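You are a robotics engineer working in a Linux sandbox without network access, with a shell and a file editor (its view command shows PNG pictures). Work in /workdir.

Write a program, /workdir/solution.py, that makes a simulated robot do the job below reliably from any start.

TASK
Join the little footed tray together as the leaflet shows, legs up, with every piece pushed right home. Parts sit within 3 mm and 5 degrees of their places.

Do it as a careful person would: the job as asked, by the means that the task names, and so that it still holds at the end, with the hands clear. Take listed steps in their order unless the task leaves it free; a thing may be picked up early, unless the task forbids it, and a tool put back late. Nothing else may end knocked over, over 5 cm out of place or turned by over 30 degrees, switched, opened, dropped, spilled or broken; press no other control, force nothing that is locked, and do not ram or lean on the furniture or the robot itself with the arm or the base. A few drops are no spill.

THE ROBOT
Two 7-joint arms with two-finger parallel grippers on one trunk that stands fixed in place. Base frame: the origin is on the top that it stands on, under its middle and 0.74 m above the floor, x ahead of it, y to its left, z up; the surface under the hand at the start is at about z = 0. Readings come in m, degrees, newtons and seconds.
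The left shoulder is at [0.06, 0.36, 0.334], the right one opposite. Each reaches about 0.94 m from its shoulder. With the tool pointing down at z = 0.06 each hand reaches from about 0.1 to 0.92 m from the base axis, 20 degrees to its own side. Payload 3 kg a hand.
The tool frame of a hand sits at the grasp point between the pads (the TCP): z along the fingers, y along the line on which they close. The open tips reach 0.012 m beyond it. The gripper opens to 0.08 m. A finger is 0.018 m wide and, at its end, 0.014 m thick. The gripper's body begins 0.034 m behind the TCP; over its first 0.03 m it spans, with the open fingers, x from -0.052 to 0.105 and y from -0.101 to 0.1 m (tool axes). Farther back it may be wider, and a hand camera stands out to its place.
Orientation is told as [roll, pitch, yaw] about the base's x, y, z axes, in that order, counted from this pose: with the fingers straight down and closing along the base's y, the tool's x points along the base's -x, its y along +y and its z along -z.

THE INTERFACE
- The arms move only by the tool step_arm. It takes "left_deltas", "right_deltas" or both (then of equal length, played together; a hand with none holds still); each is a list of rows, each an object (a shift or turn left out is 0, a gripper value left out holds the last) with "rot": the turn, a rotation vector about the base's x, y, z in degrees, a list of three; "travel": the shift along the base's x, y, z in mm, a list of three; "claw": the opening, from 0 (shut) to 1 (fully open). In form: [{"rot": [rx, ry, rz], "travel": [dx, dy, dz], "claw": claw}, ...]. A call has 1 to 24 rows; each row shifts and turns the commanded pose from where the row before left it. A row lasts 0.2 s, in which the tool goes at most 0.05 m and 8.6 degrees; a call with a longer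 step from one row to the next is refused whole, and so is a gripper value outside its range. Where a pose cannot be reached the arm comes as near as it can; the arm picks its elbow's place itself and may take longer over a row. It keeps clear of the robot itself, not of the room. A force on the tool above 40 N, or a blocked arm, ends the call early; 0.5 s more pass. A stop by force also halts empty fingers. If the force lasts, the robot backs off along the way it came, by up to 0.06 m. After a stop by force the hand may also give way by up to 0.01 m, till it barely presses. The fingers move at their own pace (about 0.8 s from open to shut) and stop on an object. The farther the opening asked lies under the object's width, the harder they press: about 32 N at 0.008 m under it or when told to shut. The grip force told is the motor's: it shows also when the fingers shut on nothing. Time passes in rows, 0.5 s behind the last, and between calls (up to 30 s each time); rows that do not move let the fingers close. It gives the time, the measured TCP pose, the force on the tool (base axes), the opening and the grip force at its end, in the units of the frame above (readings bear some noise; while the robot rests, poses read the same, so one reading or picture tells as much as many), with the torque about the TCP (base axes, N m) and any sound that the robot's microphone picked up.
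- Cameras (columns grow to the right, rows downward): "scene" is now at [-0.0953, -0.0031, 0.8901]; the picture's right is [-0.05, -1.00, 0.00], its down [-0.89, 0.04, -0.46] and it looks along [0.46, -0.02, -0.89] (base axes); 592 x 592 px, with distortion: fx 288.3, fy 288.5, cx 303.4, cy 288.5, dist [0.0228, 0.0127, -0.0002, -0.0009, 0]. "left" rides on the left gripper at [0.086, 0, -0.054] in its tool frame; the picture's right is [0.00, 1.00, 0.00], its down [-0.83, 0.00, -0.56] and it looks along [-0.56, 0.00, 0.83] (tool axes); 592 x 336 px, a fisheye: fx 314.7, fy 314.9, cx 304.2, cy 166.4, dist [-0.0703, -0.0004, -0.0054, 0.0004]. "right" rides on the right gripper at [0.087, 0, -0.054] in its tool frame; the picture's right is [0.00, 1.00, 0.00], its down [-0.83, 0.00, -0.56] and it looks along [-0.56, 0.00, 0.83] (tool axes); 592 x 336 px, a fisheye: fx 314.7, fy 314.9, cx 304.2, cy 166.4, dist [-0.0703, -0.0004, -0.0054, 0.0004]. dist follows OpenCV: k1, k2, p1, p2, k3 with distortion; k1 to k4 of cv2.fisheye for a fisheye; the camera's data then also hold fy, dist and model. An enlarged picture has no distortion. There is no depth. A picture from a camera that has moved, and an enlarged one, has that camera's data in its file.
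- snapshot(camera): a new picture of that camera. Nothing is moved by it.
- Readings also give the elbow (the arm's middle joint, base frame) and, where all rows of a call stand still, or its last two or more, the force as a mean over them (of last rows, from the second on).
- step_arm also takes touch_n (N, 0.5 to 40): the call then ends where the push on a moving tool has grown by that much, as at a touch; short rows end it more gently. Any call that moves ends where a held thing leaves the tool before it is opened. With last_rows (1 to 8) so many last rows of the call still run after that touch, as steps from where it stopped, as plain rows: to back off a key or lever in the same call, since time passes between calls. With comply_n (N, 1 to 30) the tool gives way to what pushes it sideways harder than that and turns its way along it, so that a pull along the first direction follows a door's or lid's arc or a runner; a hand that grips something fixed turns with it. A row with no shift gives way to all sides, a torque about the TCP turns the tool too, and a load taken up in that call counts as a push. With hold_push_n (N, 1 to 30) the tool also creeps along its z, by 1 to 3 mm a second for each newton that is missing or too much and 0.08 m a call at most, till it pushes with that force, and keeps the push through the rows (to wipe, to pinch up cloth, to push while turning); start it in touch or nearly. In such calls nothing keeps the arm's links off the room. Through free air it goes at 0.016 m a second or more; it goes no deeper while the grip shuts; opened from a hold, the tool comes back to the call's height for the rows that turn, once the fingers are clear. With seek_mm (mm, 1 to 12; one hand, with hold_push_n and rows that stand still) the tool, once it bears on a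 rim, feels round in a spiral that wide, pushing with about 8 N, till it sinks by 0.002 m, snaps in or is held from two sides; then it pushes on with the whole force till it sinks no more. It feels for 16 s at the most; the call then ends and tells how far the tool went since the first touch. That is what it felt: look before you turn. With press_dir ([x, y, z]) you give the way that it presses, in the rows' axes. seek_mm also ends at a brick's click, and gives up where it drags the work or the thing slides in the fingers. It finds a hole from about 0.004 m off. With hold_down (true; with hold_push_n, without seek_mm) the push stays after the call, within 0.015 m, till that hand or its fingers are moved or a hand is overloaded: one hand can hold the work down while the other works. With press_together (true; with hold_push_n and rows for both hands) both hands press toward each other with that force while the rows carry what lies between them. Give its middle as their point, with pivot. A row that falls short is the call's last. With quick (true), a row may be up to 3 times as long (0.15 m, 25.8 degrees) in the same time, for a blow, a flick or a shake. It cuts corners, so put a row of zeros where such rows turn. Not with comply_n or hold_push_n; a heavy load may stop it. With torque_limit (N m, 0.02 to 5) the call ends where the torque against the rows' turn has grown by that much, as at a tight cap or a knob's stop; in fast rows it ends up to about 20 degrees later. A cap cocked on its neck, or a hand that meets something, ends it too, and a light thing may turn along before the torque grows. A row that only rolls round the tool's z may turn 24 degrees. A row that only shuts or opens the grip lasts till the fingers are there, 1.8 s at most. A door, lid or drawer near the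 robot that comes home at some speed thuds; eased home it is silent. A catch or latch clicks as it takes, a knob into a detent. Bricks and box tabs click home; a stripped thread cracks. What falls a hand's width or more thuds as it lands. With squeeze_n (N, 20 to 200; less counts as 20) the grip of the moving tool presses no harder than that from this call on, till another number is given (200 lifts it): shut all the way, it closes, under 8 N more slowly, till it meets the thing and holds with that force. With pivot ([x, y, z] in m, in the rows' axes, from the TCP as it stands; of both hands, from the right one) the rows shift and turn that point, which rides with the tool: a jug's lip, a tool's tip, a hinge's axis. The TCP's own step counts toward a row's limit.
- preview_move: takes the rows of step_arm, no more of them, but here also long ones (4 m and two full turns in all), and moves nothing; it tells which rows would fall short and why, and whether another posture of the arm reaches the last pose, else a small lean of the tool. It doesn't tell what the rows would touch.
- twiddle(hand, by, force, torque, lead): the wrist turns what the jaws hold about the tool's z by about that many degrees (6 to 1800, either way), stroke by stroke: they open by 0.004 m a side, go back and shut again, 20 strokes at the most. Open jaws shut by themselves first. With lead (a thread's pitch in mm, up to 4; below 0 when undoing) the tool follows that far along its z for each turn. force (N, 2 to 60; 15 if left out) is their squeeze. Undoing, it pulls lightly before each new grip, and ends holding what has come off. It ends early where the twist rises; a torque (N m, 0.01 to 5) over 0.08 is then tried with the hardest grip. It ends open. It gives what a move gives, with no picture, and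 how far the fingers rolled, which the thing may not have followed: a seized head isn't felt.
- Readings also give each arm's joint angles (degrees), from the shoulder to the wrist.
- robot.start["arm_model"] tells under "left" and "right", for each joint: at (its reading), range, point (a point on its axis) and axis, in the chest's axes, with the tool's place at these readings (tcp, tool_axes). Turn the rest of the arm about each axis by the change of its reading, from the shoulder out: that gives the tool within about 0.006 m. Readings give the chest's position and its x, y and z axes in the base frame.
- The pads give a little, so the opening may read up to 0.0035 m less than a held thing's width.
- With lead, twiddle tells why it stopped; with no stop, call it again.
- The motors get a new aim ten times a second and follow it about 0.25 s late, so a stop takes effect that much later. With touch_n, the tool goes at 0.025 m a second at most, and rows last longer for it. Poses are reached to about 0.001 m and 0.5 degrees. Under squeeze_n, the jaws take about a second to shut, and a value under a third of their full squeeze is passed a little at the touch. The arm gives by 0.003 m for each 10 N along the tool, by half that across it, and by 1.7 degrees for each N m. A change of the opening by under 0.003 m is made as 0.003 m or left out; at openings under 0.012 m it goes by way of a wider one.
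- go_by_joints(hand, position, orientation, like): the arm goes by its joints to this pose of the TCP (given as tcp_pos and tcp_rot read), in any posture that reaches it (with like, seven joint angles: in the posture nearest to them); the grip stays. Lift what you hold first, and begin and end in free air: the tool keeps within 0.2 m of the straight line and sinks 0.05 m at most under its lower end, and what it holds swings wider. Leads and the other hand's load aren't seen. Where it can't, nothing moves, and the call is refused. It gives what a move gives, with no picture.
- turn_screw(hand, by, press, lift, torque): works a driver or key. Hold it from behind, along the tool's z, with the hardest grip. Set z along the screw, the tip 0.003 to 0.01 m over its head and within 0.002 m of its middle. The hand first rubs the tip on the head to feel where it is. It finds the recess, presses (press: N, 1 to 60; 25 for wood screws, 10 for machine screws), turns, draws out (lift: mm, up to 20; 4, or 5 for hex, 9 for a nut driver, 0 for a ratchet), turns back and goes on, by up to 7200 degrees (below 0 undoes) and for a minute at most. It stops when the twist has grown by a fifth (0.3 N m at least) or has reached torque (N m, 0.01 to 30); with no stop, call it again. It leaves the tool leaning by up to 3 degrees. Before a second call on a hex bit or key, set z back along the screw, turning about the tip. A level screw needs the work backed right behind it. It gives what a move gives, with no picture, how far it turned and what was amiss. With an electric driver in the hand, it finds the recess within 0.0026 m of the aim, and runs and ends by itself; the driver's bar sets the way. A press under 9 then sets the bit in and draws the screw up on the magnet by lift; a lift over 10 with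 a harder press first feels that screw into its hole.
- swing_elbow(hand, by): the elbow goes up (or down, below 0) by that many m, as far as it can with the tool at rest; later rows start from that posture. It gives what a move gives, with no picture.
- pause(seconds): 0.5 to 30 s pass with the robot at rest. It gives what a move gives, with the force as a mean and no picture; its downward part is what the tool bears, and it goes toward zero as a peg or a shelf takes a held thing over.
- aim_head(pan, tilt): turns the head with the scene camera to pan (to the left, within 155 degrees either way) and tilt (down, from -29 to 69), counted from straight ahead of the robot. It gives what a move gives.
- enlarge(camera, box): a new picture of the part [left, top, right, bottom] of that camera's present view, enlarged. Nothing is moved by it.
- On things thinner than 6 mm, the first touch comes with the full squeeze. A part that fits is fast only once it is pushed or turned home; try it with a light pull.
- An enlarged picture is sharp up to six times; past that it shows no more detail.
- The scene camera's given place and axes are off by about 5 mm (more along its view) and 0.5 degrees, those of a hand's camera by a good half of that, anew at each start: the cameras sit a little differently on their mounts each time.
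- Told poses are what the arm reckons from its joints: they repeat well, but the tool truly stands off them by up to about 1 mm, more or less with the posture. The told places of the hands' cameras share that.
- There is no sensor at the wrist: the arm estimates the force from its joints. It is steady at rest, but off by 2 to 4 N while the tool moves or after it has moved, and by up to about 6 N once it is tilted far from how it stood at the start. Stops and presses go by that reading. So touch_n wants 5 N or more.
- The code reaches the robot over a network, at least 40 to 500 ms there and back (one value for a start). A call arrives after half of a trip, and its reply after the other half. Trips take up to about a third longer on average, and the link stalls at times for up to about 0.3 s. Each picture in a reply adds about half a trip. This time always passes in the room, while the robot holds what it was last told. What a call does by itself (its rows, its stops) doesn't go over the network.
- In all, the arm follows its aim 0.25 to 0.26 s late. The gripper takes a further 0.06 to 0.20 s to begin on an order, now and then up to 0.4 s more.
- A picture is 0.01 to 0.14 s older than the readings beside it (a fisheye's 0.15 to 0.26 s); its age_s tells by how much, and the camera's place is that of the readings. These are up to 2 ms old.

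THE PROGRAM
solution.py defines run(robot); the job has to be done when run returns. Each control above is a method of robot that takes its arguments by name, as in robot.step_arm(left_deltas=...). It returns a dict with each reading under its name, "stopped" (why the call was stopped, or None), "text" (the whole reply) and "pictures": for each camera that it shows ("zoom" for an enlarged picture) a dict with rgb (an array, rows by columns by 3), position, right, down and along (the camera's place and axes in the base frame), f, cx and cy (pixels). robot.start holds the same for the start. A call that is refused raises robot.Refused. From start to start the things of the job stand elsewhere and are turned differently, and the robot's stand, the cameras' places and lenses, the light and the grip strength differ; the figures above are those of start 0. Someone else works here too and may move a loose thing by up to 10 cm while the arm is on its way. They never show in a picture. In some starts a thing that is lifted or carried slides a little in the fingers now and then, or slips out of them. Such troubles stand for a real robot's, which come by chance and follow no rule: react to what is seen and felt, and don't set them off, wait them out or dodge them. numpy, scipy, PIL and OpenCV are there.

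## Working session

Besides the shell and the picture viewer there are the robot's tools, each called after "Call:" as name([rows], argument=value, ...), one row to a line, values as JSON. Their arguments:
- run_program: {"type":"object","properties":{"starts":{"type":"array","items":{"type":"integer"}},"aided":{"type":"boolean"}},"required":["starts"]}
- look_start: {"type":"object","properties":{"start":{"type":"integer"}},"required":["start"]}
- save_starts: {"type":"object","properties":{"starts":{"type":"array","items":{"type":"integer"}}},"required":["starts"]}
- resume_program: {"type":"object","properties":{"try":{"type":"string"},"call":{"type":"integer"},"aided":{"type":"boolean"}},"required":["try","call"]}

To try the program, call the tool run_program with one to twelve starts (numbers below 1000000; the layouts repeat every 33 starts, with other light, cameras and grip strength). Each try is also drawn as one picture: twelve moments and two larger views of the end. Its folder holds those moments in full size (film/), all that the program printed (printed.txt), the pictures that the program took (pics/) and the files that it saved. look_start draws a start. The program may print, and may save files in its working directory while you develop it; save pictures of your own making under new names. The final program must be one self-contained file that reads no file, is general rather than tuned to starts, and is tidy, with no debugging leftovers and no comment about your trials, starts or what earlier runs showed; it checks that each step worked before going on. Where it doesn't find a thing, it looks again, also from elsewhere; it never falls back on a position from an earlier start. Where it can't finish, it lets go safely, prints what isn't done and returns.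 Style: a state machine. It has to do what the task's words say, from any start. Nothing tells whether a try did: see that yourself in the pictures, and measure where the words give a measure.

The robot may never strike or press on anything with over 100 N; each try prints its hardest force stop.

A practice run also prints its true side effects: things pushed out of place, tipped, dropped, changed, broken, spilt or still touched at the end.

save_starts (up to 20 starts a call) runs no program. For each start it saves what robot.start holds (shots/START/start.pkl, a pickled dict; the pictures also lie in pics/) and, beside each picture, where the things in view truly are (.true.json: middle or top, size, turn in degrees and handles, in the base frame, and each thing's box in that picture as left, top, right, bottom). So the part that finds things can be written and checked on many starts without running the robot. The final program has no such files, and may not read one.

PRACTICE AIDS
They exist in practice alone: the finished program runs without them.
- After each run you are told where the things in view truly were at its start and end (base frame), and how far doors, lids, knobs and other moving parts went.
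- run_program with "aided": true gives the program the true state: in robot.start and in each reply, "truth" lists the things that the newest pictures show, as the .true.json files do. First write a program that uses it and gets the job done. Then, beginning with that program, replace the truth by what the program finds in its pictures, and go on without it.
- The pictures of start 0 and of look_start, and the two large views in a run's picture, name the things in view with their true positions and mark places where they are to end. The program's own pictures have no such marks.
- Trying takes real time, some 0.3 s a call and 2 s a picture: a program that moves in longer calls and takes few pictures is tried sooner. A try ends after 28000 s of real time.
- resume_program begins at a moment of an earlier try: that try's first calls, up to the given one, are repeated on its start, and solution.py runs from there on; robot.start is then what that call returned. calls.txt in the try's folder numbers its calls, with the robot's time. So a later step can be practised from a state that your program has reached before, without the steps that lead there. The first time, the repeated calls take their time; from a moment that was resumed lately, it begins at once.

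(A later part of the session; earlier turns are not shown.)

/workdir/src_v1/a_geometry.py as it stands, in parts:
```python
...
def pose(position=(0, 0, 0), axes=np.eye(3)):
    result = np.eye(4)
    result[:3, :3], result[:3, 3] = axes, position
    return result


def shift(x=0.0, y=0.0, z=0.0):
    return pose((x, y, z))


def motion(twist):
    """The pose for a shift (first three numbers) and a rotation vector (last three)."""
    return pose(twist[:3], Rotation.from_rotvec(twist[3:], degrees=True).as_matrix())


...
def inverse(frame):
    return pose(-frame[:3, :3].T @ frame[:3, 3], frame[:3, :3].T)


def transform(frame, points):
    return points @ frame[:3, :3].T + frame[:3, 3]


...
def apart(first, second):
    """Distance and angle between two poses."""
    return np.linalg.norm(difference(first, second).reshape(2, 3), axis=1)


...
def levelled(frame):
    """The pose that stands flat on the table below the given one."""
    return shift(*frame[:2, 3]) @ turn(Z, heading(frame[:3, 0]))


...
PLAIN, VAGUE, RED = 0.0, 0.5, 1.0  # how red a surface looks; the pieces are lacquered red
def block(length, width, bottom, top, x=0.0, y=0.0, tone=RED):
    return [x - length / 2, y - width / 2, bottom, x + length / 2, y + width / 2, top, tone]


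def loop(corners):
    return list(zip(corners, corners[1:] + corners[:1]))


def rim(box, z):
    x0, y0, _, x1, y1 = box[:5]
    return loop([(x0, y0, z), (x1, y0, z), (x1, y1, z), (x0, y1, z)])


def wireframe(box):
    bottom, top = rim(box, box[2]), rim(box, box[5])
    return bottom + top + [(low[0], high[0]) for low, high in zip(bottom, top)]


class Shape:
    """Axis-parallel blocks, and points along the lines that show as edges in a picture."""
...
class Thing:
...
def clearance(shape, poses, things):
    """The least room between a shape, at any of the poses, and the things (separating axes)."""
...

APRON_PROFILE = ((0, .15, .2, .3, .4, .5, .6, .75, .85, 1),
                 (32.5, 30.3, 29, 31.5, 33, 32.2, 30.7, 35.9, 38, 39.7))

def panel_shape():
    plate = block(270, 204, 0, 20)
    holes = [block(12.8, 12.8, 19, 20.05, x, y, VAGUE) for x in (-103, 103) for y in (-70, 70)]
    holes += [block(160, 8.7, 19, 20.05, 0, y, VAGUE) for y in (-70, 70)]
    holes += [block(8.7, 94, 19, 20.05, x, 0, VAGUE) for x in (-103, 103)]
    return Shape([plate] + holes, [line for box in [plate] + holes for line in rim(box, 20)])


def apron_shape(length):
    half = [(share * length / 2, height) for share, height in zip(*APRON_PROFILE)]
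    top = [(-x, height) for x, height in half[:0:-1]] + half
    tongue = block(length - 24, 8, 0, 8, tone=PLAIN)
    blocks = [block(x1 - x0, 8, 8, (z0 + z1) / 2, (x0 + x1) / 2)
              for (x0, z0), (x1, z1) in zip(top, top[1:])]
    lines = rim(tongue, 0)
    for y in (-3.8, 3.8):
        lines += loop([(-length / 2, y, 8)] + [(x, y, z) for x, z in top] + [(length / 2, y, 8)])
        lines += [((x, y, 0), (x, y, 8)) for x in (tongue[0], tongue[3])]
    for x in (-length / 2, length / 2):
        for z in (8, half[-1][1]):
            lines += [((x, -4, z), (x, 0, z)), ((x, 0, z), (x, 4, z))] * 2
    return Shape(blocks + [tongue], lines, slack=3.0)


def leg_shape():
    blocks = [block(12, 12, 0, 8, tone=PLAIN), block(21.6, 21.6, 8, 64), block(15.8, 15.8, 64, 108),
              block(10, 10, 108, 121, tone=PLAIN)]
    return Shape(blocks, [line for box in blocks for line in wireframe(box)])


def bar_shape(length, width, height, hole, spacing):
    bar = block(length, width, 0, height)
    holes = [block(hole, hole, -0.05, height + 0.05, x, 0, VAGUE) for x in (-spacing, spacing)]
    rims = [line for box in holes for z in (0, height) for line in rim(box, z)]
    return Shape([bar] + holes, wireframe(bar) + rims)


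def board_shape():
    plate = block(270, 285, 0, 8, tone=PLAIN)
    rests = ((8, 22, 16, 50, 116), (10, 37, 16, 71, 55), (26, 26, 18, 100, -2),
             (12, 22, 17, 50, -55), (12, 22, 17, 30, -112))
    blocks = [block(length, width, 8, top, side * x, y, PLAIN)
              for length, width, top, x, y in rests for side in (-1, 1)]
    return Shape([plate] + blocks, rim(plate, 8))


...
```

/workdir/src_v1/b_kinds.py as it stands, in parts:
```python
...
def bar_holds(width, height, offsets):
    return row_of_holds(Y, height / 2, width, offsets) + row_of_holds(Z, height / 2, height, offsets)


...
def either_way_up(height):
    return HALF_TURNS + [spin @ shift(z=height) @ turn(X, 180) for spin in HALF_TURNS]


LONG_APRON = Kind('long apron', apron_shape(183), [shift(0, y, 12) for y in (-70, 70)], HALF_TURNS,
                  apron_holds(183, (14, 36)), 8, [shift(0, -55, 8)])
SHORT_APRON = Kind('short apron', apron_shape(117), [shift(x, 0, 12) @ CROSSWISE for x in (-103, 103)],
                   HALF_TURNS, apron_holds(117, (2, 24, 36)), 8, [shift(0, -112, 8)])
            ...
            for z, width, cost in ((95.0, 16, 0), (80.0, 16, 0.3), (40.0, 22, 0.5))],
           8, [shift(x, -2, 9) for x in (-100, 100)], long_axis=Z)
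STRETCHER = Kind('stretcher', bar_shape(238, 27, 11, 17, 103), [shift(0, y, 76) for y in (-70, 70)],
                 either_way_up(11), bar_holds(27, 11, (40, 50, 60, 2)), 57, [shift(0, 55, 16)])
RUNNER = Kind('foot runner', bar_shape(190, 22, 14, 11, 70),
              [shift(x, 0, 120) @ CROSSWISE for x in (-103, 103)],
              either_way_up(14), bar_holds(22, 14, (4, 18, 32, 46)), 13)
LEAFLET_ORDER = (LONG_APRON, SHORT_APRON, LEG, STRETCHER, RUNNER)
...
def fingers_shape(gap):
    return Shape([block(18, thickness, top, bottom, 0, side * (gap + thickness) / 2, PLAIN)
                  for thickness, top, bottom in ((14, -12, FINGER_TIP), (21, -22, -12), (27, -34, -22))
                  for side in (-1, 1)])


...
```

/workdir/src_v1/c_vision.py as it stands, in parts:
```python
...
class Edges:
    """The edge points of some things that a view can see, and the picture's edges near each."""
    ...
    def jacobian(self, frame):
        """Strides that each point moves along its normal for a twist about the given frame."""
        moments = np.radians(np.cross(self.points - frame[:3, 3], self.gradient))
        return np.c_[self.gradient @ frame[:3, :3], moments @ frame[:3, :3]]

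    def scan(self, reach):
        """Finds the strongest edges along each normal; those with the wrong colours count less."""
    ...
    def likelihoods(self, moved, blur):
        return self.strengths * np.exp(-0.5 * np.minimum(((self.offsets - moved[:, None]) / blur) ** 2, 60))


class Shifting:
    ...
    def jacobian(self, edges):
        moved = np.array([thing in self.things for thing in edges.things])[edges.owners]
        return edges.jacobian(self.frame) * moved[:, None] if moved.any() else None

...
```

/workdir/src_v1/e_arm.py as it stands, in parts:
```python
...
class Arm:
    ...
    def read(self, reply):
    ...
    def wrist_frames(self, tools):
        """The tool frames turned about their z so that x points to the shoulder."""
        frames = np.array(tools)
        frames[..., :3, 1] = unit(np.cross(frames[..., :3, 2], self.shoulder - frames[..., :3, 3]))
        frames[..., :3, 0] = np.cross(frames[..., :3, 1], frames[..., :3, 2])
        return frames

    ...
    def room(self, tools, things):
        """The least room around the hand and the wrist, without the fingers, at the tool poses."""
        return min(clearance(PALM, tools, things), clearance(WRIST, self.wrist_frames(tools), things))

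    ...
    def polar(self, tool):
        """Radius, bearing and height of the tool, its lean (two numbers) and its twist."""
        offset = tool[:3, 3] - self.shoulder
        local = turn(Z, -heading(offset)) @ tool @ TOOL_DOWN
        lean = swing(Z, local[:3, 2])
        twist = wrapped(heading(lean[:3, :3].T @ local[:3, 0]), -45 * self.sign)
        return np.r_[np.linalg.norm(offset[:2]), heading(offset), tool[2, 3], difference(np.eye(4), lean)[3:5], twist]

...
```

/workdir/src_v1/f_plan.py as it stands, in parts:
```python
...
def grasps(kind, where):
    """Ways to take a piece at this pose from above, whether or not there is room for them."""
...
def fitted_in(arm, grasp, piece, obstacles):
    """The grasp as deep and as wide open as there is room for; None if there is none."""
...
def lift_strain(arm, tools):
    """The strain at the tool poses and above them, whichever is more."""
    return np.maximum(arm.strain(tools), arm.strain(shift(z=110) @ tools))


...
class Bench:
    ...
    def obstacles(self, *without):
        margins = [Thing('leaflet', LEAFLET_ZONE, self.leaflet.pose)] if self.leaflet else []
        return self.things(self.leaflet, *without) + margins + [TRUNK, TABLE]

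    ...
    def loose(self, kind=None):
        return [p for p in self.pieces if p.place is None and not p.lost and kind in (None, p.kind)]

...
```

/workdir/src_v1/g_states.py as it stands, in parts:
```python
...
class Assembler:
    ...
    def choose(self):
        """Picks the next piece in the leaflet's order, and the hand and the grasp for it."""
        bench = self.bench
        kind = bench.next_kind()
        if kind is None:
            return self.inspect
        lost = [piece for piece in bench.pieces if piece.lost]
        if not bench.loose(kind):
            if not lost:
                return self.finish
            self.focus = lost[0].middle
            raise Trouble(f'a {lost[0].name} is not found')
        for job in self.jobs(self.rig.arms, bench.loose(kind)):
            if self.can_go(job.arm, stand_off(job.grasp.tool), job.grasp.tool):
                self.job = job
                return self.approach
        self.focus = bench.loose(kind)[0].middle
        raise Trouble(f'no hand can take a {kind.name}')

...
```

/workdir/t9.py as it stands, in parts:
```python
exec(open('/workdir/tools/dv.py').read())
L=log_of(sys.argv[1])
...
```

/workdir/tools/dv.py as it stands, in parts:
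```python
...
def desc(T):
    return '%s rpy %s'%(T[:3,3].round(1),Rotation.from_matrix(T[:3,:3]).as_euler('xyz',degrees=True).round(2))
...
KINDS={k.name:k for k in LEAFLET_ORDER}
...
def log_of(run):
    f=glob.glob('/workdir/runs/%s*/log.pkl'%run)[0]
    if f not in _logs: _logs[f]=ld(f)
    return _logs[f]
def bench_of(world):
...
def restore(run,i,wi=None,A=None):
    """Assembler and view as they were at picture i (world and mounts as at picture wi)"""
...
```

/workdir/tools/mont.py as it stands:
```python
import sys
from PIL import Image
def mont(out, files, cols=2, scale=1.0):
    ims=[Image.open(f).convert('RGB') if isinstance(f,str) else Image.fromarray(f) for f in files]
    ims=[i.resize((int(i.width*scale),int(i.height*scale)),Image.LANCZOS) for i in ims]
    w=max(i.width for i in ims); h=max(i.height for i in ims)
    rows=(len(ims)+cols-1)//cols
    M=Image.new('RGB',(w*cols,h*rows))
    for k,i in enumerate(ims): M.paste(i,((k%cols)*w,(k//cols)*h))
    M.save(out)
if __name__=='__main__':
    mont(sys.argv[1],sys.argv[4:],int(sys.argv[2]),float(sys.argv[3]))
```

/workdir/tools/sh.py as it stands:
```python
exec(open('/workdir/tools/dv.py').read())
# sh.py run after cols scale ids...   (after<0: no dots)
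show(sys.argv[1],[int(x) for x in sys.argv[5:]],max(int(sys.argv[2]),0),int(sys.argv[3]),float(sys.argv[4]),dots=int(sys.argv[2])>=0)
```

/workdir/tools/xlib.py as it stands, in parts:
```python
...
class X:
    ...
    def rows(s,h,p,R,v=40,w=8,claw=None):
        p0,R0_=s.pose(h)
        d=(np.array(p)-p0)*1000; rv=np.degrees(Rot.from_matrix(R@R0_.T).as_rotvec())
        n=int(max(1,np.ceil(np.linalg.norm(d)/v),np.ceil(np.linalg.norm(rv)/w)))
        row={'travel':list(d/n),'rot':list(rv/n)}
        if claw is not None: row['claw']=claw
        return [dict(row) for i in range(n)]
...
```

View /workdir/view/a.png

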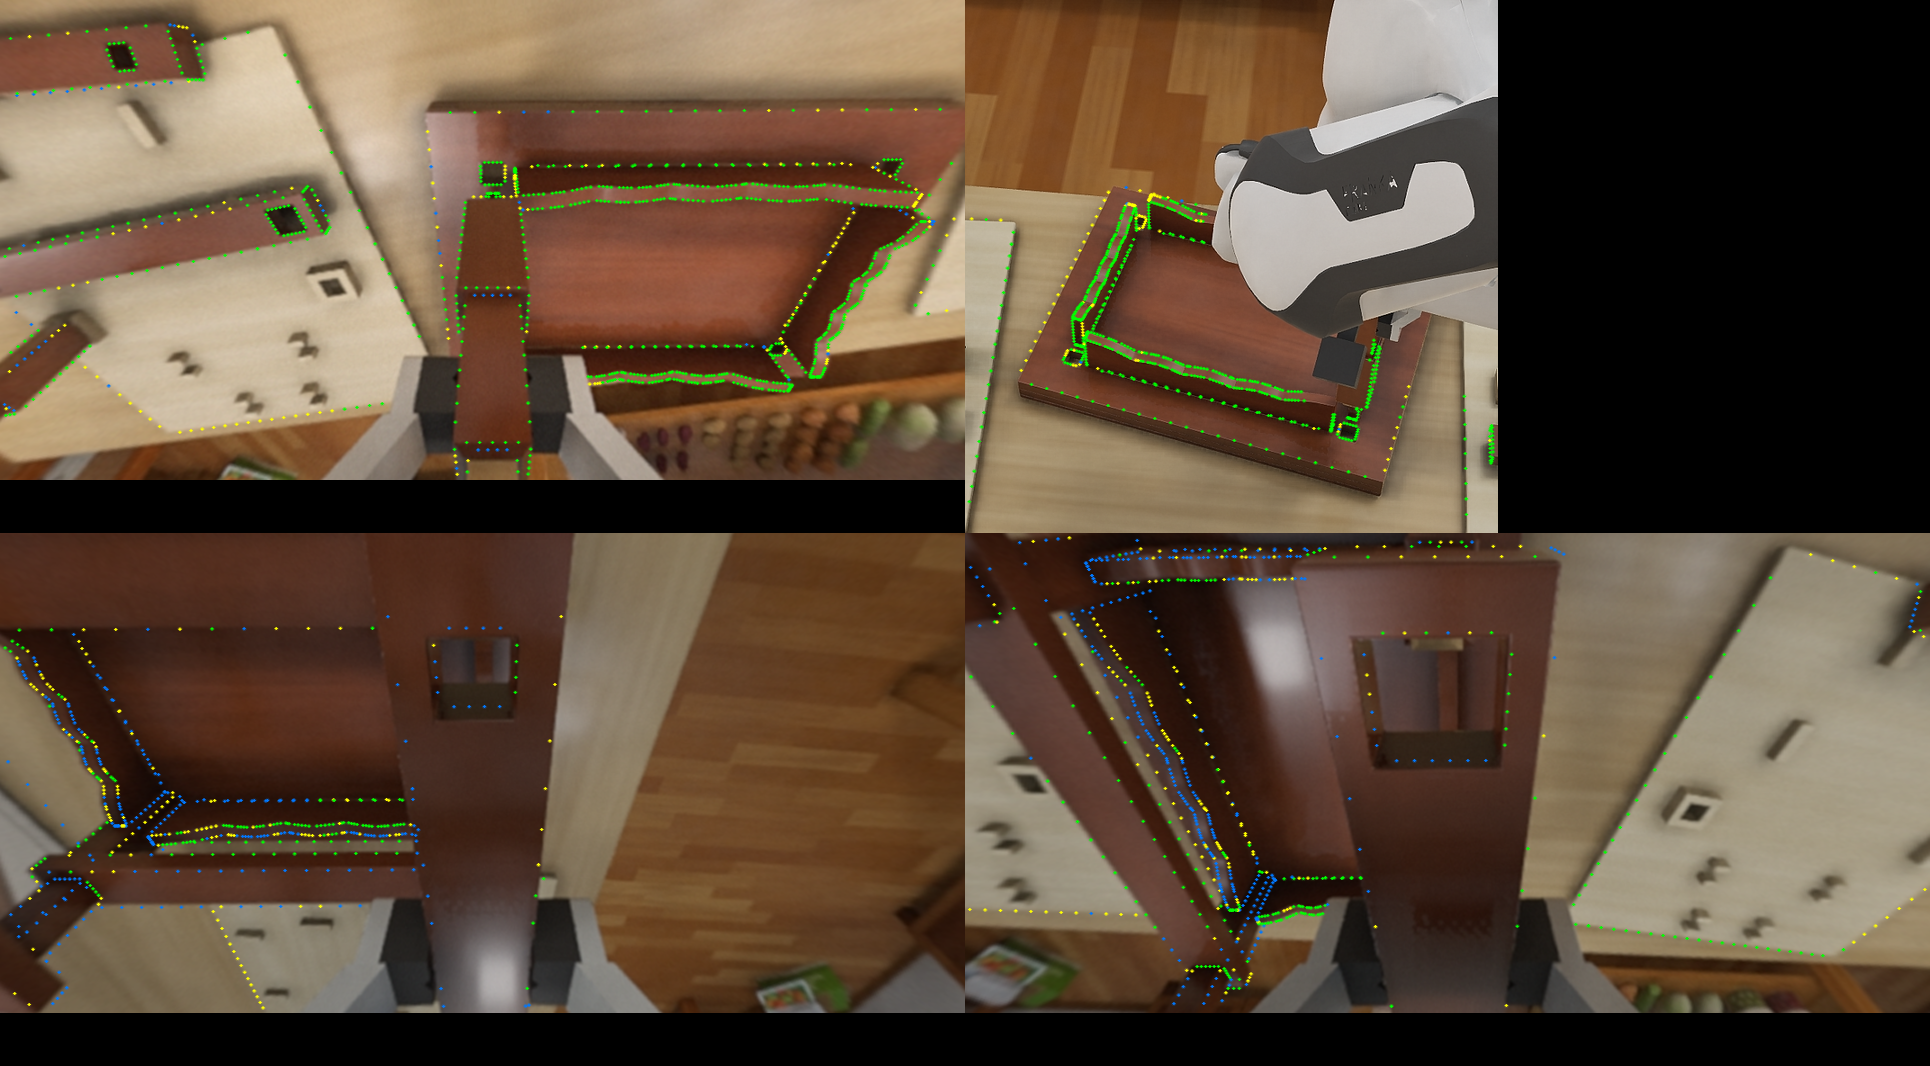

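```bash
cd /workdir && python - <<'E'
import json,glob
seen=set()
for f in glob.glob('shots/[0-5]/pics/*.true.json'):
    j=json.load(open(f))
    for t in (j if isinstance(j,list) else j.get('things',[])):
        if t.get('tilt',0)==0: seen.add((t['name'],tuple(t['size']),tuple(t['foot_top_z'])))
for s in sorted(seen): print(s)
E
cat > tools/ba.py <<'E'
exec(open('/workdir/tools/dv.py').read())
from scipy.spatial import cKDTree
P=dict(pl=270,pw=204,pz=20,m=12.8,sl=160,sw=8.7,ss=94,bl=270,bw=285,bz=8,ay=3.8,aL=183,aS=117,l1=21.6,l2=15.8,l3=10,l0=12,h1=8,h2=64,h3=108,h4=121,
       sL=238,sW=27,sH=11,sh=17,rL=190,rW=22,rH=14,rh=11,zA=8,zL=9,zS=16,jS=76,jR=120,jA=12,yA=-55,yB=-112,yS=55,yL=-2,xL=100,az=8)
for k,h in enumerate(APRON_PROFILE[1]): P['a%d'%k]=h
for k,h in enumerate(APRON_PROFILE[0][1:-1]): P['u%d'%k]=h*91.5
names=list(P); P0=np.array([P[k] for k in names],float)
def shapes(v):
    p=dict(zip(names,v)); S={}
    plate=block(p['pl'],p['pw'],0,p['pz']); z=p['pz']
    holes=[block(p['m'],p['m'],z-1,z+.05,x,y,VAGUE) for x in(-103,103) for y in(-70,70)]+[block(p['sl'],p['sw'],z-1,z+.05,0,y,VAGUE) for y in(-70,70)]+[block(p['sw'],p['ss'],z-1,z+.05,x,0,VAGUE) for x in(-103,103)]
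    S['panel']=Shape([plate]+holes,[l for b in [plate]+holes for l in rim(b,z)])
    plate=block(p['bl'],p['bw'],0,p['bz'],tone=PLAIN); S['board']=Shape([plate]+list(BOARD.blocks[1:]),rim(plate,p['bz']))
    for nm,L in(('long apron',p['aL']),('short apron',p['aS'])):
        us=[0]+[p['u%d'%k]/91.5 for k in range(8)]+[1]
        half=[(u*L/2,p['a%d'%k]) for k,u in enumerate(us)]; top=[(-x,h) for x,h in half[:0:-1]]+half
        tongue=block(L-24,8,0,8,tone=PLAIN); lines=rim(tongue,0); az=p['az']
        for y in(-p['ay'],p['ay']):
            lines+=loop([(-L/2,y,az)]+[(x,y,z) for x,z in top]+[(L/2,y,az)])+[((x,y,0),(x,y,8)) for x in(tongue[0],tongue[3])]
        for x in(-L/2,L/2):
            for z in(az,half[-1][1]): lines+=[((x,-4,z),(x,0,z)),((x,0,z),(x,4,z))]*2
        S[nm]=Shape([block(x1-x0,8,8,(z0+z1)/2,(x0+x1)/2) for (x0,z0),(x1,z1) in zip(top,top[1:])]+[tongue],lines,3.0)
    bl=[block(p['l0'],p['l0'],0,p['h1'],tone=PLAIN),block(p['l1'],p['l1'],p['h1'],p['h2']),block(p['l2'],p['l2'],p['h2'],p['h3']),block(p['l3'],p['l3'],p['h3'],p['h4'],tone=PLAIN)]
    S['leg']=Shape(bl,[l for b in bl for l in wireframe(b)])
    S['stretcher']=bar_shape(p['sL'],p['sW'],p['sH'],p['sh'],103); S['foot runner']=bar_shape(p['rL'],p['rW'],p['rH'],p['rh'],70)
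    off={('long apron',0):(0,p['yA'],p['zA']),('short apron',0):(0,p['yB'],p['zA']),('leg',0):(-p['xL'],p['yL'],p['zL']),('leg',1):(p['xL'],p['yL'],p['zL']),('stretcher',0):(0,p['yS'],p['zS'])}
    jz={'long apron':p['jA'],'short apron':p['jA'],'leg':12,'stretcher':p['jS'],'foot runner':p['jR']}
    return S,off,jz
def jac_shapes(v):
    S,off,jz=shapes(v); D={k:np.zeros((len(s.points),3,len(v))) for k,s in S.items()}; Do={k:np.zeros((3,len(v))) for k in off}; Dj={k:np.zeros(len(v)) for k in jz}
    for i in range(len(v)):
        w=v.copy(); w[i]+=1e-5; S2,o2,j2=shapes(w)
        for k in S:
            if S2[k].points.shape==S[k].points.shape: D[k][:,:,i]=(S2[k].points-S[k].points)*1e5
        for k in off: Do[k][:,i]=(np.array(o2[k])-off[k])*1e5
        for k in jz: Dj[k][i]=(j2[k]-jz[k])*1e5
    return S,off,jz,D,Do,Dj
class Run:
    def __init__(s,run):
        s.run=run; L=log_of(run); ps=L['pics']; s.first=next(i for i,e in enumerate(ps) if e['state']=='approach'); w0=ps[s.first]['world']
        s.u={}; s.items=[]; s.base={'panel':levelled(w0[0][1])}; bi=[i for i,t in enumerate(w0) if t[0]=='board']
        for k,i in enumerate(bi): s.base['b%d'%k]=levelled(w0[i][1])
        s.mounts=[m.copy() for m in ps[s.first]['mounts']]; s.shots={}
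        for i,e in enumerate(ps):
            if i==0 or (i>1 and e['state'] not in('survey','approach','line_up','release','inspect','search')): continue
            w=w0 if i<s.first else e['world']; held=[a[3] for a in e['arms'] if a[4] is not None]; obj=[('panel','panel',None),('board','b0',None),('board','b1',None)]; other=[]
            for n,(nm,T,place,lost,_) in enumerate(w[bi[-1]+1:]):
                if lost: continue
                k=KINDS[nm]; T0=w0[bi[-1]+1+n][1]
                if n in held: other.append(Thing(nm,k.shape,T))
                elif place is not None: obj.append((nm,('j',n),np.round(inverse(w[0][1])@T,3)))
                elif apart(T,T0)[0]<4 and nm!='foot runner': obj.append((nm,('s',n),('b%d'%(n//6),int(n%6==3))))
                elif apart(T,T0)[0]<4: s.base.setdefault(('r',n),T0); obj.append((nm,('r',n),None))
                else: other.append(Thing(nm,k.shape,T))
            if i>s.first and (apart(w[0][1],w0[0][1])>(2.5,.6)).any(): continue
            s.items.append((i,obj,other)); s.shots[i]=np.zeros(6)
    def step(s,J,blur):
        S,off,jz,D,Do,Dj=J; idx={}; pri=[]; val=[]; nP=len(names); rows=[]
        def col(key,doubt,value):
            if key not in idx: idx[key]=nP+6*len(idx); pri.append(np.array(doubt,float)**-2.); val.append(value)
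            return np.arange(6)+idx[key]
        U=lambda k:s.u.setdefault(k,np.zeros(6))
        for i,obj,other in s.items:
            A,v=restore(s.run,i); cam=['left','right','scene'].index(log_of(s.run)['pics'][i]['camera']); v.mount_error=s.mounts[cam]; v.shot_error=s.shots[i]; th=[]; par=[]
            for nm,key,x in obj:
                B=lambda k:s.base[k]@motion(U(k))
                if x is None: T=B(key); par.append(None)
                elif key[0]=='j': x=x.copy(); x[2,3]+=jz[nm]-KINDS[nm].places[0][2,3]; T=B('panel')@x@motion(U(key)); par.append(('panel',B('panel'),np.outer(Z,Dj[nm])))
                else: T=B(x[0])@shift(*off[nm,x[1]])@motion(U(key)); par.append((x[0],B(x[0]),Do[nm,x[1]]))
                th.append(Thing(nm,S[nm],T))
            e=Edges(v,th,other+([A.bench.leaflet] if A.bench.leaflet else []))
            if len(e.points)<10: continue
            e.scan(3*blur+1); sh=e.likelihoods(np.zeros(len(e.points)),blur); sh/=sh.sum(1,keepdims=True)+.25; w=sh.sum(1); r=(sh*e.offsets).sum(1)
            jc=-e.jacobian(v.pose); cm=col(('m',cam),MOUNT_DOUBT,s.mounts[cam]); cs=col(('v',i),np.array([.6,.6,.6,.07,.07,.07]),s.shots[i])
            for n,(t,(nm,key,x),pa) in enumerate(zip(th,obj,par)):
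                m=e.owners==n
                if not m.any(): continue
                ii=cKDTree(t.shape.points).query(transform(inverse(t.pose),e.points[m]))[1]
                jp=np.einsum('na,nap->np',e.gradient[m]@t.pose[:3,:3],D[nm][ii]); flat=(30,30,.01,.003,.003,5)
                cols=[np.arange(nP),cm,cs,col(key,(3,3,3,3,3,3) if key[0]=='r' else flat if x is None else (.25,.25,.02,.02,.02,.2 if nm!='leg' else 1),U(key))]; js=[jp,jc[m],jc[m],e.jacobian(t.pose)[m]]
                if pa: jp+=e.gradient[m]@pa[1][:3,:3]@pa[2]; cols.append(col(pa[0],flat,U(pa[0]))); js.append(e.jacobian(pa[1])[m])
                j=np.hstack(js); rows.append((np.concatenate(cols),j.T*w[m]@j,j.T@r[m]))
        N=nP+6*len(idx); H=np.zeros((N,N)); g=np.zeros(N)
        for c,h,b in rows: H[np.ix_(c,c)]+=h; g[c]+=b
        pr=np.concatenate(pri); H[np.arange(nP,N),np.arange(nP,N)]+=pr; g[nP:]-=pr*np.concatenate(val)
        K=np.linalg.solve(H[nP:,nP:],np.c_[H[nP:,:nP],g[nP:]]); s.back=(K,val)
        return H[:nP,:nP]-H[:nP,nP:]@K[:,:-1],g[:nP]-H[:nP,nP:]@K[:,-1]
    def apply(s,d):
        K,val=s.back
        for v,x in zip(val,(K[:,-1]-K[:,:-1]@d).reshape(-1,6)): v+=1.3*x
runs=[Run(r) for r in sys.argv[1:]]; v=P0.copy(); print([len(r.items) for r in runs])
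for it,blur in enumerate([3,2.5,2,1.5,1.5,1.2,1.2,1,1,1,1,1,1,1]):
    J=jac_shapes(v); Hs=[r.step(J,blur) for r in runs]; pr=np.full(len(v),1e6 if it<4 else 4.)
    H=sum(h for h,g in Hs)+np.diag(pr); d=np.linalg.solve(H,sum(g for h,g in Hs)-pr*(v-P0)); v+=1.3*d
    for r in runs: r.apply(d)
    if it>10: print(it,np.abs(d).max().round(3),flush=True)
sd=np.sqrt(np.diag(np.linalg.inv(H)))
print('; '.join('%s %.2f(%+.2f,%.2f)'%(k,a,a-b,c) for k,a,b,c in zip(names,v,P0,sd)))
for r in runs:
    m0=log_of(r.run)['pics'][r.first]['mounts']; print(r.run,*[(a-b).round(2) for a,b in zip(r.mounts,m0)],'shot sd',np.std(list(r.shots.values()),0).round(2))
E
time python tools/ba.py 015 016_start1 016_start2 016_start3 016_start4
```

```text
('first footed tray board', (0.27, 0.285, 0.018), (0.0, 0.018))
('foot runner', (0.19, 0.022, 0.014), (0.0, 0.014))
('foot runner', (0.19, 0.022, 0.014), (0.016, 0.03))
('footed tray leaflet', (0.42, 0.193, 0.265), (0.0, 0.265))
('footed tray panel', (0.27, 0.204, 0.02), (0.0, 0.02))
('long apron', (0.183, 0.008, 0.04), (0.008, 0.048))
('long stretcher', (0.238, 0.027, 0.011), (0.016, 0.027))
('second footed tray board', (0.27, 0.285, 0.018), (0.0, 0.018))
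('short apron', (0.117, 0.008, 0.04), (0.008, 0.048))
('square leg', (0.022, 0.022, 0.121), (0.01, 0.131))
[70, 40, 72, 59, 70]
11 0.031
12 0.022
13 0.016
pl 269.70(-0.30,0.03); pw 203.62(-0.38,0.03); pz 20.24(+0.24,0.13); m 12.47(-0.33,0.02); sl 159.62(-0.38,0.08); sw 7.98(-0.72,0.02); ss 93.76(-0.24,0.06); bl 269.70(-0.30,0.04); bw 284.16(-0.84,0.04); bz 7.60(-0.40,0.14); ay 3.98(+0.18,0.00); aL 182.67(-0.33,0.02); aS 116.67(-0.33,0.02); l1 21.18(-0.42,0.01); l2 16.07(+0.27,0.01); l3 10.07(+0.07,0.02); l0 12.00(+0.00,0.50); h1 8.65(+0.65,0.14); h2 62.50(-1.50,0.14); h3 106.80(-1.20,0.14); h4 119.60(-1.40,0.14); sL 237.61(-0.39,0.04); sW 26.73(-0.27,0.02); sH 10.53(-0.47,0.03); sh 16.94(-0.06,0.02); rL 189.58(-0.42,0.04); rW 21.89(-0.11,0.03); rH 13.81(-0.19,0.03); rh 10.55(-0.45,0.03); zA 8.90(+0.90,0.14); zL 9.98(+0.98,0.03); zS 16.55(+0.55,0.14); jS 75.75(-0.25,0.14); jR 120.58(+0.58,0.15); jA 13.12(+1.12,0.14); yA -55.04(-0.04,0.08); yB -112.10(-0.10,0.08); yS 54.92(-0.08,0.08); yL -2.01(-0.01,0.06); xL 100.06(+0.06,0.06); az 7.91(-0.09,0.06); a0 32.34(-0.16,0.07); a1 30.46(+0.16,0.10); a2 28.26(-0.74,0.06); a3 31.19(-0.31,0.09); a4 32.45(-0.55,0.06); a5 31.75(-0.45,0.08); a6 29.63(-1.07,0.06); a7 35.29(-0.61,0.11); a8 37.54(-0.46,0.08); a9 39.01(-0.69,0.06); u0 11.07(-2.66,0.33); u1 18.43(+0.13,0.10); u2 28.26(+0.81,0.32); u3 36.72(+0.12,0.22); u4 44.83(-0.92,0.35); u5 55.00(+0.10,0.09); u6 68.65(+0.03,0.29); u7 77.65(-0.13,0.29)
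015 [ 0.18 -0.3   0.51 -0.12  0.06  0.01] [ 0.41 -0.57  0.5  -0.11 -0.    0.01] [-0.94 -0.    1.45  0.05  0.02  0.02] shot sd [0.24 0.23 0.29 0.03 0.03 0.03]
016_start1 [ 0.25 -0.46  0.21 -0.1  -0.02 -0.03] [ 0.35 -0.42  0.6  -0.04 -0.07 -0.03] [-0.77  2.12  1.54  0.12  0.03 -0.01] shot sd [0.24 0.17 0.27 0.04 0.04 0.04]
016_start2 [-0.16 -0.35  0.68 -0.1   0.09  0.  ] [ 0.28 -0.53  0.38 -0.14  0.   -0.03] [-0.09  0.48  0.77  0.05 -0.02 -0.03] shot sd [0.28 0.22 0.18 0.03 0.04 0.02]
016_start3 [ 0.23 -0.47  0.4  -0.11  0.02 -0.02] [ 0.05 -0.35  0.41 -0.08 -0.   -0.03] [-0.5   1.07  1.01  0.09  0.02 -0.  ] shot sd [0.26 0.19 0.24 0.04 0.04 0.03]
016_start4 [ 0.26  0.04  0.4  -0.05  0.04 -0.01] [ 0.08 -0.58  0.28 -0.09  0.01 -0.02] [ 0.24  0.3   0.58  0.03 -0.01 -0.01] shot sd [0.32 0.27 0.25 0.02 0.03 0.03]
real	2m32.770s
user	4m52.821s
sys	0m1.327s
```

```bash
cd /workdir && python - <<'E'
def sub(f,a,b):
    s=open(f).read(); assert s.count(a)==1,(f,a,s.count(a)); open(f,'w').write(s.replace(a,b))
f='src/a_geometry.py'
sub(f,"""APRON_PROFILE = ((0, .15, .2, .3, .4, .5, .6, .75, .85, 1),
                 (32.5, 30.3, 29, 31.5, 33, 32.2, 30.7, 35.9, 38, 39.7))""","""APRON_PROFILE = ((0, .12, .2, .31, .4, .49, .6, .75, .85, 1),
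                 (33.3, 31.4, 29.2, 32.1, 33.4, 32.7, 30.6, 36.2, 38.5, 39.9))""")
sub(f,"plate = block(270, 204, 0, 20)","plate = block(269.7, 203.6, 0, 20)")
sub(f,"block(12.8, 12.8, 19","block(12.5, 12.5, 19"); sub(f,"block(160, 8.7, 19","block(159.6, 8, 19"); sub(f,"block(8.7, 94, 19","block(8, 93.8, 19")
sub(f,"""    for y in (-3.8, 3.8):
        lines += loop([(-length / 2, y, 8)] + [(x, y, z) for x, z in top] + [(length / 2, y, 8)])""","""    for y in (-4, 4):
        lines += loop([(-length / 2, y, 8.8)] + [(x, y, z) for x, z in top] + [(length / 2, y, 8.8)])""")
sub(f,"for z in (8, half[-1][1]):","for z in (8.8, half[-1][1]):")
sub(f,"""block(21.6, 21.6, 8, 64), block(15.8, 15.8, 64, 108),
              block(10, 10, 108, 121, tone=PLAIN)]""","""block(21.2, 21.2, 8.6, 62.5), block(16, 16, 62.5, 106.8),
              block(10, 10, 106.8, 119.6, tone=PLAIN)]""")
sub(f,"plate = block(270, 285, 0, 8, tone=PLAIN)","plate = block(269.7, 284.2, 0, 7.6, tone=PLAIN)"); sub(f,"rim(plate, 8))","rim(plate, 7.6))")
f='src/b_kinds.py'
sub(f,"apron_shape(183)","apron_shape(182.7)"); sub(f,"apron_shape(117)","apron_shape(116.7)")
sub(f,"[shift(x, -2, 9) for","[shift(x, -2, 10) for")
sub(f,"bar_shape(238, 27, 11, 17, 103), [shift(0, y, 76)","bar_shape(237.6, 26.7, 10.5, 17, 103), [shift(0, y, 75.6)")
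sub(f,"either_way_up(11), bar_holds(27, 11, (40, 50, 60, 2)), 57, [shift(0, 55, 16)])","either_way_up(10.5), bar_holds(26.7, 10.5, (40, 50, 60, 2)), 57, [shift(0, 55, 16.4)])")
sub(f,"bar_shape(190, 22, 14, 11, 70)","bar_shape(189.6, 21.9, 13.8, 10.6, 70)"); sub(f,"shift(x, 0, 120) @","shift(x, 0, 120.3) @")
sub(f,"either_way_up(14), bar_holds(22, 14,","either_way_up(13.8), bar_holds(21.9, 13.8,")
E
f(){ grep -v -E '^\[(choose|grasp|carry|release)|sd (5|3).0|^   pic|track (short|stretch|panel)' | cut -c1-120; }; sed -n '/^\[search\] t=105/,/^Joined/p' runs/016_start3/log.txt | f | tail -n +2 | head -50;  sed -n '/^\[search\] t=519/,$p' runs/016_start3/log.txt | f | sed -n '4,24p'
```

```text
   track leg q 0.69 [ 0.1  0.5  0.3 -0.5  0.1 -0.1] sd 0.8
   track foot runner q 0.83 [-0.3  0.5  0.1  0.1  0.1  0.1] sd 0.8
   hunt long apron q 0.72 [541.4 163.1  36.1] [ 0.4  6.1 94.5] 2.9s
[approach] t=134 cpu=21 right long apron cost 0.00 open 28 place 0
   track long apron q 0.49 [ 0.2 -0.   0.4 -0.  -0.1 -0.1] sd 0.8
    r [ 581.5 -354.5  155.3] [ 0.5 -0.4 87.5] F[-0.9  1.7  1.8] gap 27.9 
    r [ 580.3 -354.2   33.5] [ 0.5 -0.4 87.5] F[-0.9  0.4  2. ] gap 27.9 
    r [ 580.2 -354.3   33.3] [ 0.5 -0.4 87.5] F[-1.   0.3  2.3] gap 8.0 
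    r [ 580.5 -354.6   53.2] [ 0.5 -0.4 87.5] F[ 0.6  0.9 -0.6] gap 8.0 
[line_up] t=157 cpu=21 
   track long apron q 0.73 [-0.3  0.2 -0.5  0.2  0.2 -0. ] sd 0.6
[insert] t=158 cpu=21 
    r [608.2 -22.  155.2] [ 0.3 -0.7 91.8] F[-0.4  0.5  0.9] gap 8.0 
    r [609.  -21.6  48.1] [ 0.3 -0.7 91.8] F[0.3 0.7 0.7] gap 8.0 
    r [608.9 -21.6  48.2] [ 0.3 -0.7 91.8] F[0.3 0.6 0.7] gap 8.0 
    r [609.2 -21.5  36.8] [ 0.2 -0.5 91.8] F[0.1 0.  3.9] gap 8.0 
   height left 0.1
    r [609.3 -21.3  36.8] [ 0.1 -0.6 91.8] F[-2.4 -2.1  8.8] gap 8.0 
    r [608.7 -22.6  71.1] [ 0.2 -1.1 91.8] F[ 0.6  1.6 -0.5] gap 22.1 
   track long apron q 0.73 [ 0.2 -0.8  0.5 -0.3 -0.   0. ] sd 0.8
   misfit long apron xy 0.7 z 0.2..0.3
Joined a long apron.
   hunt leg q 0.69 [ 461.  -423.2   38. ] [  0.8  -0.1 177.3] 2.6s
[approach] t=536 cpu=33 right leg cost 0.30 open 36 place 1
   track leg q 0.79 [-0.7  0.6 -0.3 -0.1 -1.  -0.2] sd 0.8
    r [ 398.3 -419.4  155.1] [ -0.9 -14.3  -2.8] F[0.4 1.4 1.9] gap 35.7 
    r [ 426.8 -422.9   38.6] [ -0.9 -14.2  -2.9] F[0.2 1.3 0.5] gap 35.7 
    r [ 426.7 -422.9   38.5] [ -0.9 -14.2  -2.9] F[0.1 1.4 0.5] gap 16.0 
    r [ 426.8 -422.8   58.6] [ -0.9 -14.2  -2.9] F[-0.4  1.7 -1.5] gap 16.0 
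[line_up] t=569 cpu=33 
   track leg q 0.63 [-0.7  0.2  0.3 -0.  -0.8 -0.4] sd 0.6
[insert] t=570 cpu=33 
    r [ 469.5 -118.3  155.4] [ -4.   76.8 -91.8] F[-2.4  1.1  0.1] gap 16.0 
    r [ 469.  -118.4  121. ] [ -4.   76.8 -91.9] F[-1.2  2.1 -0.3] gap 16.0 
    r [ 471.9 -115.4  121.1] [ -4.   76.8 -91.9] F[-0.9  0.9  0.1] gap 16.0 
    r [ 471.8 -115.2  115.8] [ -4.2  76.8 -92. ] F[-0.1  2.7  2.3] gap 16.0 stopped in row 5 (right hand): the force on 
   height left 5.7
    r [ 472.1 -115.4  126.2] [ -4.1  76.8 -91.9] F[-0.7  1.9 -0.6] gap 16.0 
Setback: the leg did not go in.
[recover] t=579 cpu=33 
[line_up] t=581 cpu=33 
   track leg q 0.70 [ 0.1  0.1 -0.1 -0.1  0.1 -0.1] sd 0.6
[insert] t=583 cpu=34 
```

```bash
cd /workdir && tail -8 runs/016_start2/log.txt | cut -c1-200; python - <<'E'
exec(open('/workdir/tools/dv.py').read())
L=log_of('016_start2'); A,v=restore('016_start2',len(L['pics'])-1); b=A.bench=bench_of(L['world']); p=b.loose()[0]; print(desc(p.pose),desc(b.leaflet.pose),desc(b.panel.pose))
for arm in A.rig.arms:
    r=Counter()
    for g in grasps(p.kind,p.pose):
        s=lift_strain(arm,g.tool); ob=b.obstacles(p)
        k='strain' if s>MAX_STRAIN else 'fingers' if clearance(fingers_shape(g.hold.width+8),g.tool@shift(z=-5),ob)<1.2 else 'palm' if clearance(PALM,g.tool,ob)<4 else 'wrist' if clearance(WRIST,arm.wrist_frames(g.tool),ob)<4 else 'other' if not fitted_in(arm,g,p,ob) else 'ok'
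        r[k]+=1
    print(arm.side,r)
E
python tools/sh.py 016_start2 1 2 1 0 6
```

```text
   track foot runner q 0.71 [-0.3  0.3 -0.7 -0.   0.1  0.3] sd 0.8
   track foot runner q 0.71 [-0.2  0.3 -0.8 -0.2  0.2  0.3] sd 3.0
   misfit foot runner xy 0.9 z 0.8..1.3
Joined a foot runner.
[choose] t=624 cpu=30 
Setback: no hand can take a foot runner.
[finish] t=624 cpu=35 
Not joined: 1 x foot runner
[408.  267.9  17.5] rpy [155.23   0.11  94.53] [239.8 131.1  -0.1] rpy [ 0.09 -0.2  94.64] [530.9  25.2  -0.8] rpy [  -0.01   -0.01 -172.7 ]
left Counter({'fingers': 240, 'strain': 208})
right Counter({'strain': 273, 'fingers': 175})
```

View /workdir/view/a.png

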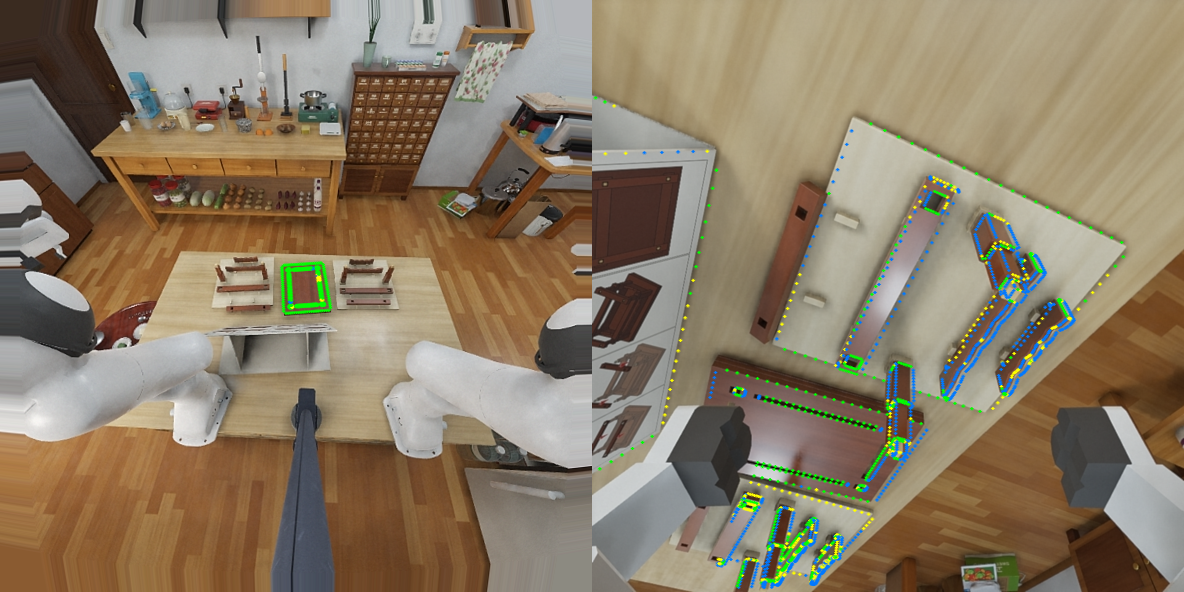

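```bash
cd /workdir && cat t4.py | head -40; cat > t10.py <<'E'
exec(open('/workdir/tools/dv.py').read())
L=log_of('016_start2'); A,v=restore('016_start2',len(L['pics'])-1); b=A.bench=bench_of(L['world']); p=b.loose()[0]
arm=A.rig.arms[0]; ob=b.obstacles(p); rows=[]
for g in grasps(p.kind,p.pose):
    s=lift_strain(arm,g.tool)
    if s>MAX_STRAIN: continue
    reach=((transform(p.pose,p.shape.corners)-g.tool[:3,3])@g.tool[:3,2]).min()
    for back in np.arange(0,min(7-reach,14)+.1):
        t=g.tool@shift(z=-back); c=clearance(fingers_shape(g.hold.width+8),t,ob)
        if c>1.2: break
    else: continue
    rows.append((round(min(arm.room([t],ob),arm.room([t],[p])),1),round(clearance(PALM,t,ob),1),round(float(s),2),back,g.hold.point[0],arm.polar(t)[3:].round().tolist()))
print(len(rows)); [print(r) for r in sorted(rows,reverse=True)[:10]]
E
python t10.py; grep -A12 'hunt long apron' runs/016_start3/log.txt | head -3; sed -n '/^Joined a long/,/^Joined a long/p' runs/016_start3/log.txt | grep -E '^\[|Setb|height|track long' | cut -c1-100 | head -30
```

```text
exec(open('/workdir/tools/dv.py').read())
class FakeRobot:
    class Refused(Exception): pass
    def __init__(s,n): s.start=ld('shots/%d/start.pkl'%n)
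def truth_bench(n):
    tr=json.load(open('shots/%d/pics/000_scene.true.json'%n))['things']; b=Bench()
    P=lambda t:shift(*np.array(t['centre'][:2])*1000)@turn(Z,t['yaw'])
    for t in tr:
        if 'panel' in t['name']: b.panel=Thing('panel',PANEL,P(t))
        if 'leaflet' in t['name']: b.leaflet=Thing('leaflet',LEAFLET,P(t))
        if 'board' in t['name']:
            b.boards.append(Thing('board',BOARD,P(t))); b.pieces+=[Piece(k,P(t)@w) for k in LEAFLET_ORDER for w in k.shelf]
        if 'runner' in t['name']: b.pieces.append(Piece(RUNNER,shift(z=t['foot_top_z'][1]*1000-14)@P(t)))
    return b
if __name__=='__main__':
  for n in map(int,sys.argv[1:]):
    A=Assembler(FakeRobot(n)); A.bench=b=truth_bench(n); print('start',n)
    while b.next_kind() and b.loose(b.next_kind()):
        t=time.time(); j=next(A.jobs(A.rig.arms,b.loose(b.next_kind())),None)
        if not j: print('none'); break
        grip=inverse(j.grasp.tool)@j.piece.pose; seat=next(b.placements(j.arm,j.piece,grip,j.grasp.hold.width,j.place),None)
        if not seat: print('detour',j.piece.name); break
        end=b.panel.pose@seat.goal@inverse(grip)
        r=A.route(j.arm,shift(z=20)@j.grasp.tool,shift(z=j.piece.kind.entry+20)@end,j.piece,grip)
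        print(j.arm.side,j.piece.name,'cost %.2f'%j.grasp.cost,'open',j.grasp.opening,inverse(grip)[:3,3].round(1),j.arm.polar(j.grasp.tool).round(),j.arm.polar(end).round(),j.arm.strain([j.grasp.tool,end]),'carry z %d'%r[0][2,3],'%.1fs'%(time.time()-t))
        j.piece.place=seat.place; j.piece.pose=b.panel.pose@seat.goal
89
(np.float64(0.8), np.float64(0.8), 0.96, np.float64(10.0), np.float64(46.0), [0.0, 0.0, 102.0])
(np.float64(0.8), np.float64(0.8), 0.81, np.float64(12.0), np.float64(32.0), [-15.0, -4.0, 104.0])
(np.float64(0.8), np.float64(0.8), 0.77, np.float64(13.0), np.float64(46.0), [-15.0, -3.0, 102.0])
(np.float64(0.8), np.float64(0.8), 0.55, np.float64(13.0), np.float64(46.0), [-15.0, -3.0, -78.0])
(np.float64(0.8), np.float64(0.8), 0.53, np.float64(12.0), np.float64(32.0), [-15.0, -4.0, -76.0])
(np.float64(0.8), np.float64(0.8), 0.45, np.float64(10.0), np.float64(46.0), [0.0, 0.0, -78.0])
(np.float64(0.7), np.float64(0.7), 0.91, np.float64(12.0), np.float64(-4.0), [-14.0, -5.0, 109.0])
(np.float64(0.7), np.float64(0.7), 0.89, np.float64(12.0), np.float64(4.0), [-14.0, -5.0, 108.0])
(np.float64(0.7), np.float64(0.7), 0.85, np.float64(12.0), np.float64(18.0), [-14.0, -4.0, 106.0])
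(np.float64(0.7), np.float64(0.7), 0.51, np.float64(12.0), np.float64(18.0), [-14.0, -4.0, -74.0])
   hunt long apron q 0.72 [541.4 163.1  36.1] [ 0.4  6.1 94.5] 2.9s
[choose] t=124 cpu=20 
[approach] t=134 cpu=21 right long apron cost 0.00 open 28 place 0
[choose] t=178 cpu=21 
[approach] t=178 cpu=22 right long apron cost 0.00 open 28 place 1
   track long apron q 0.68 [-0.1 -0.3 -0.2 -0.1  0.1 -0.1] sd 0.8
   track long apron q 0.68 [ 0.7 -0.5 -0.2 -0.8  0.5 -0.1] sd 3.0
[grasp] t=183 cpu=22 
[carry] t=194 cpu=22 
[line_up] t=198 cpu=22 
   track long apron q 0.72 [-0.5  0.2 -1.   0.   0.2  0. ] sd 0.6
   track long apron q 0.73 [-0.5  0.2 -1.2 -0.   0.2  0. ] sd 5.0
[insert] t=199 cpu=22 
   height left 8.2
Setback: the long apron did not go in.
[recover] t=212 cpu=22 
[carry] t=212 cpu=22 
[line_up] t=215 cpu=22 
   track long apron q 0.70 [ 0.1 -0.   0.3  0.  -0.   0. ] sd 0.6
   track long apron q 0.70 [ 0.1 -0.1  0.4  0.  -0.   0. ] sd 5.0
[insert] t=216 cpu=23 
   height left 0.9
[release] t=230 cpu=23 
   track long apron q 0.61 [-0.3  0.3  0.6 -0.2  0.2  0.1] sd 0.8
   track long apron q 0.62 [-0.1  0.3  1.  -0.2  0.6  0.1] sd 3.0
```

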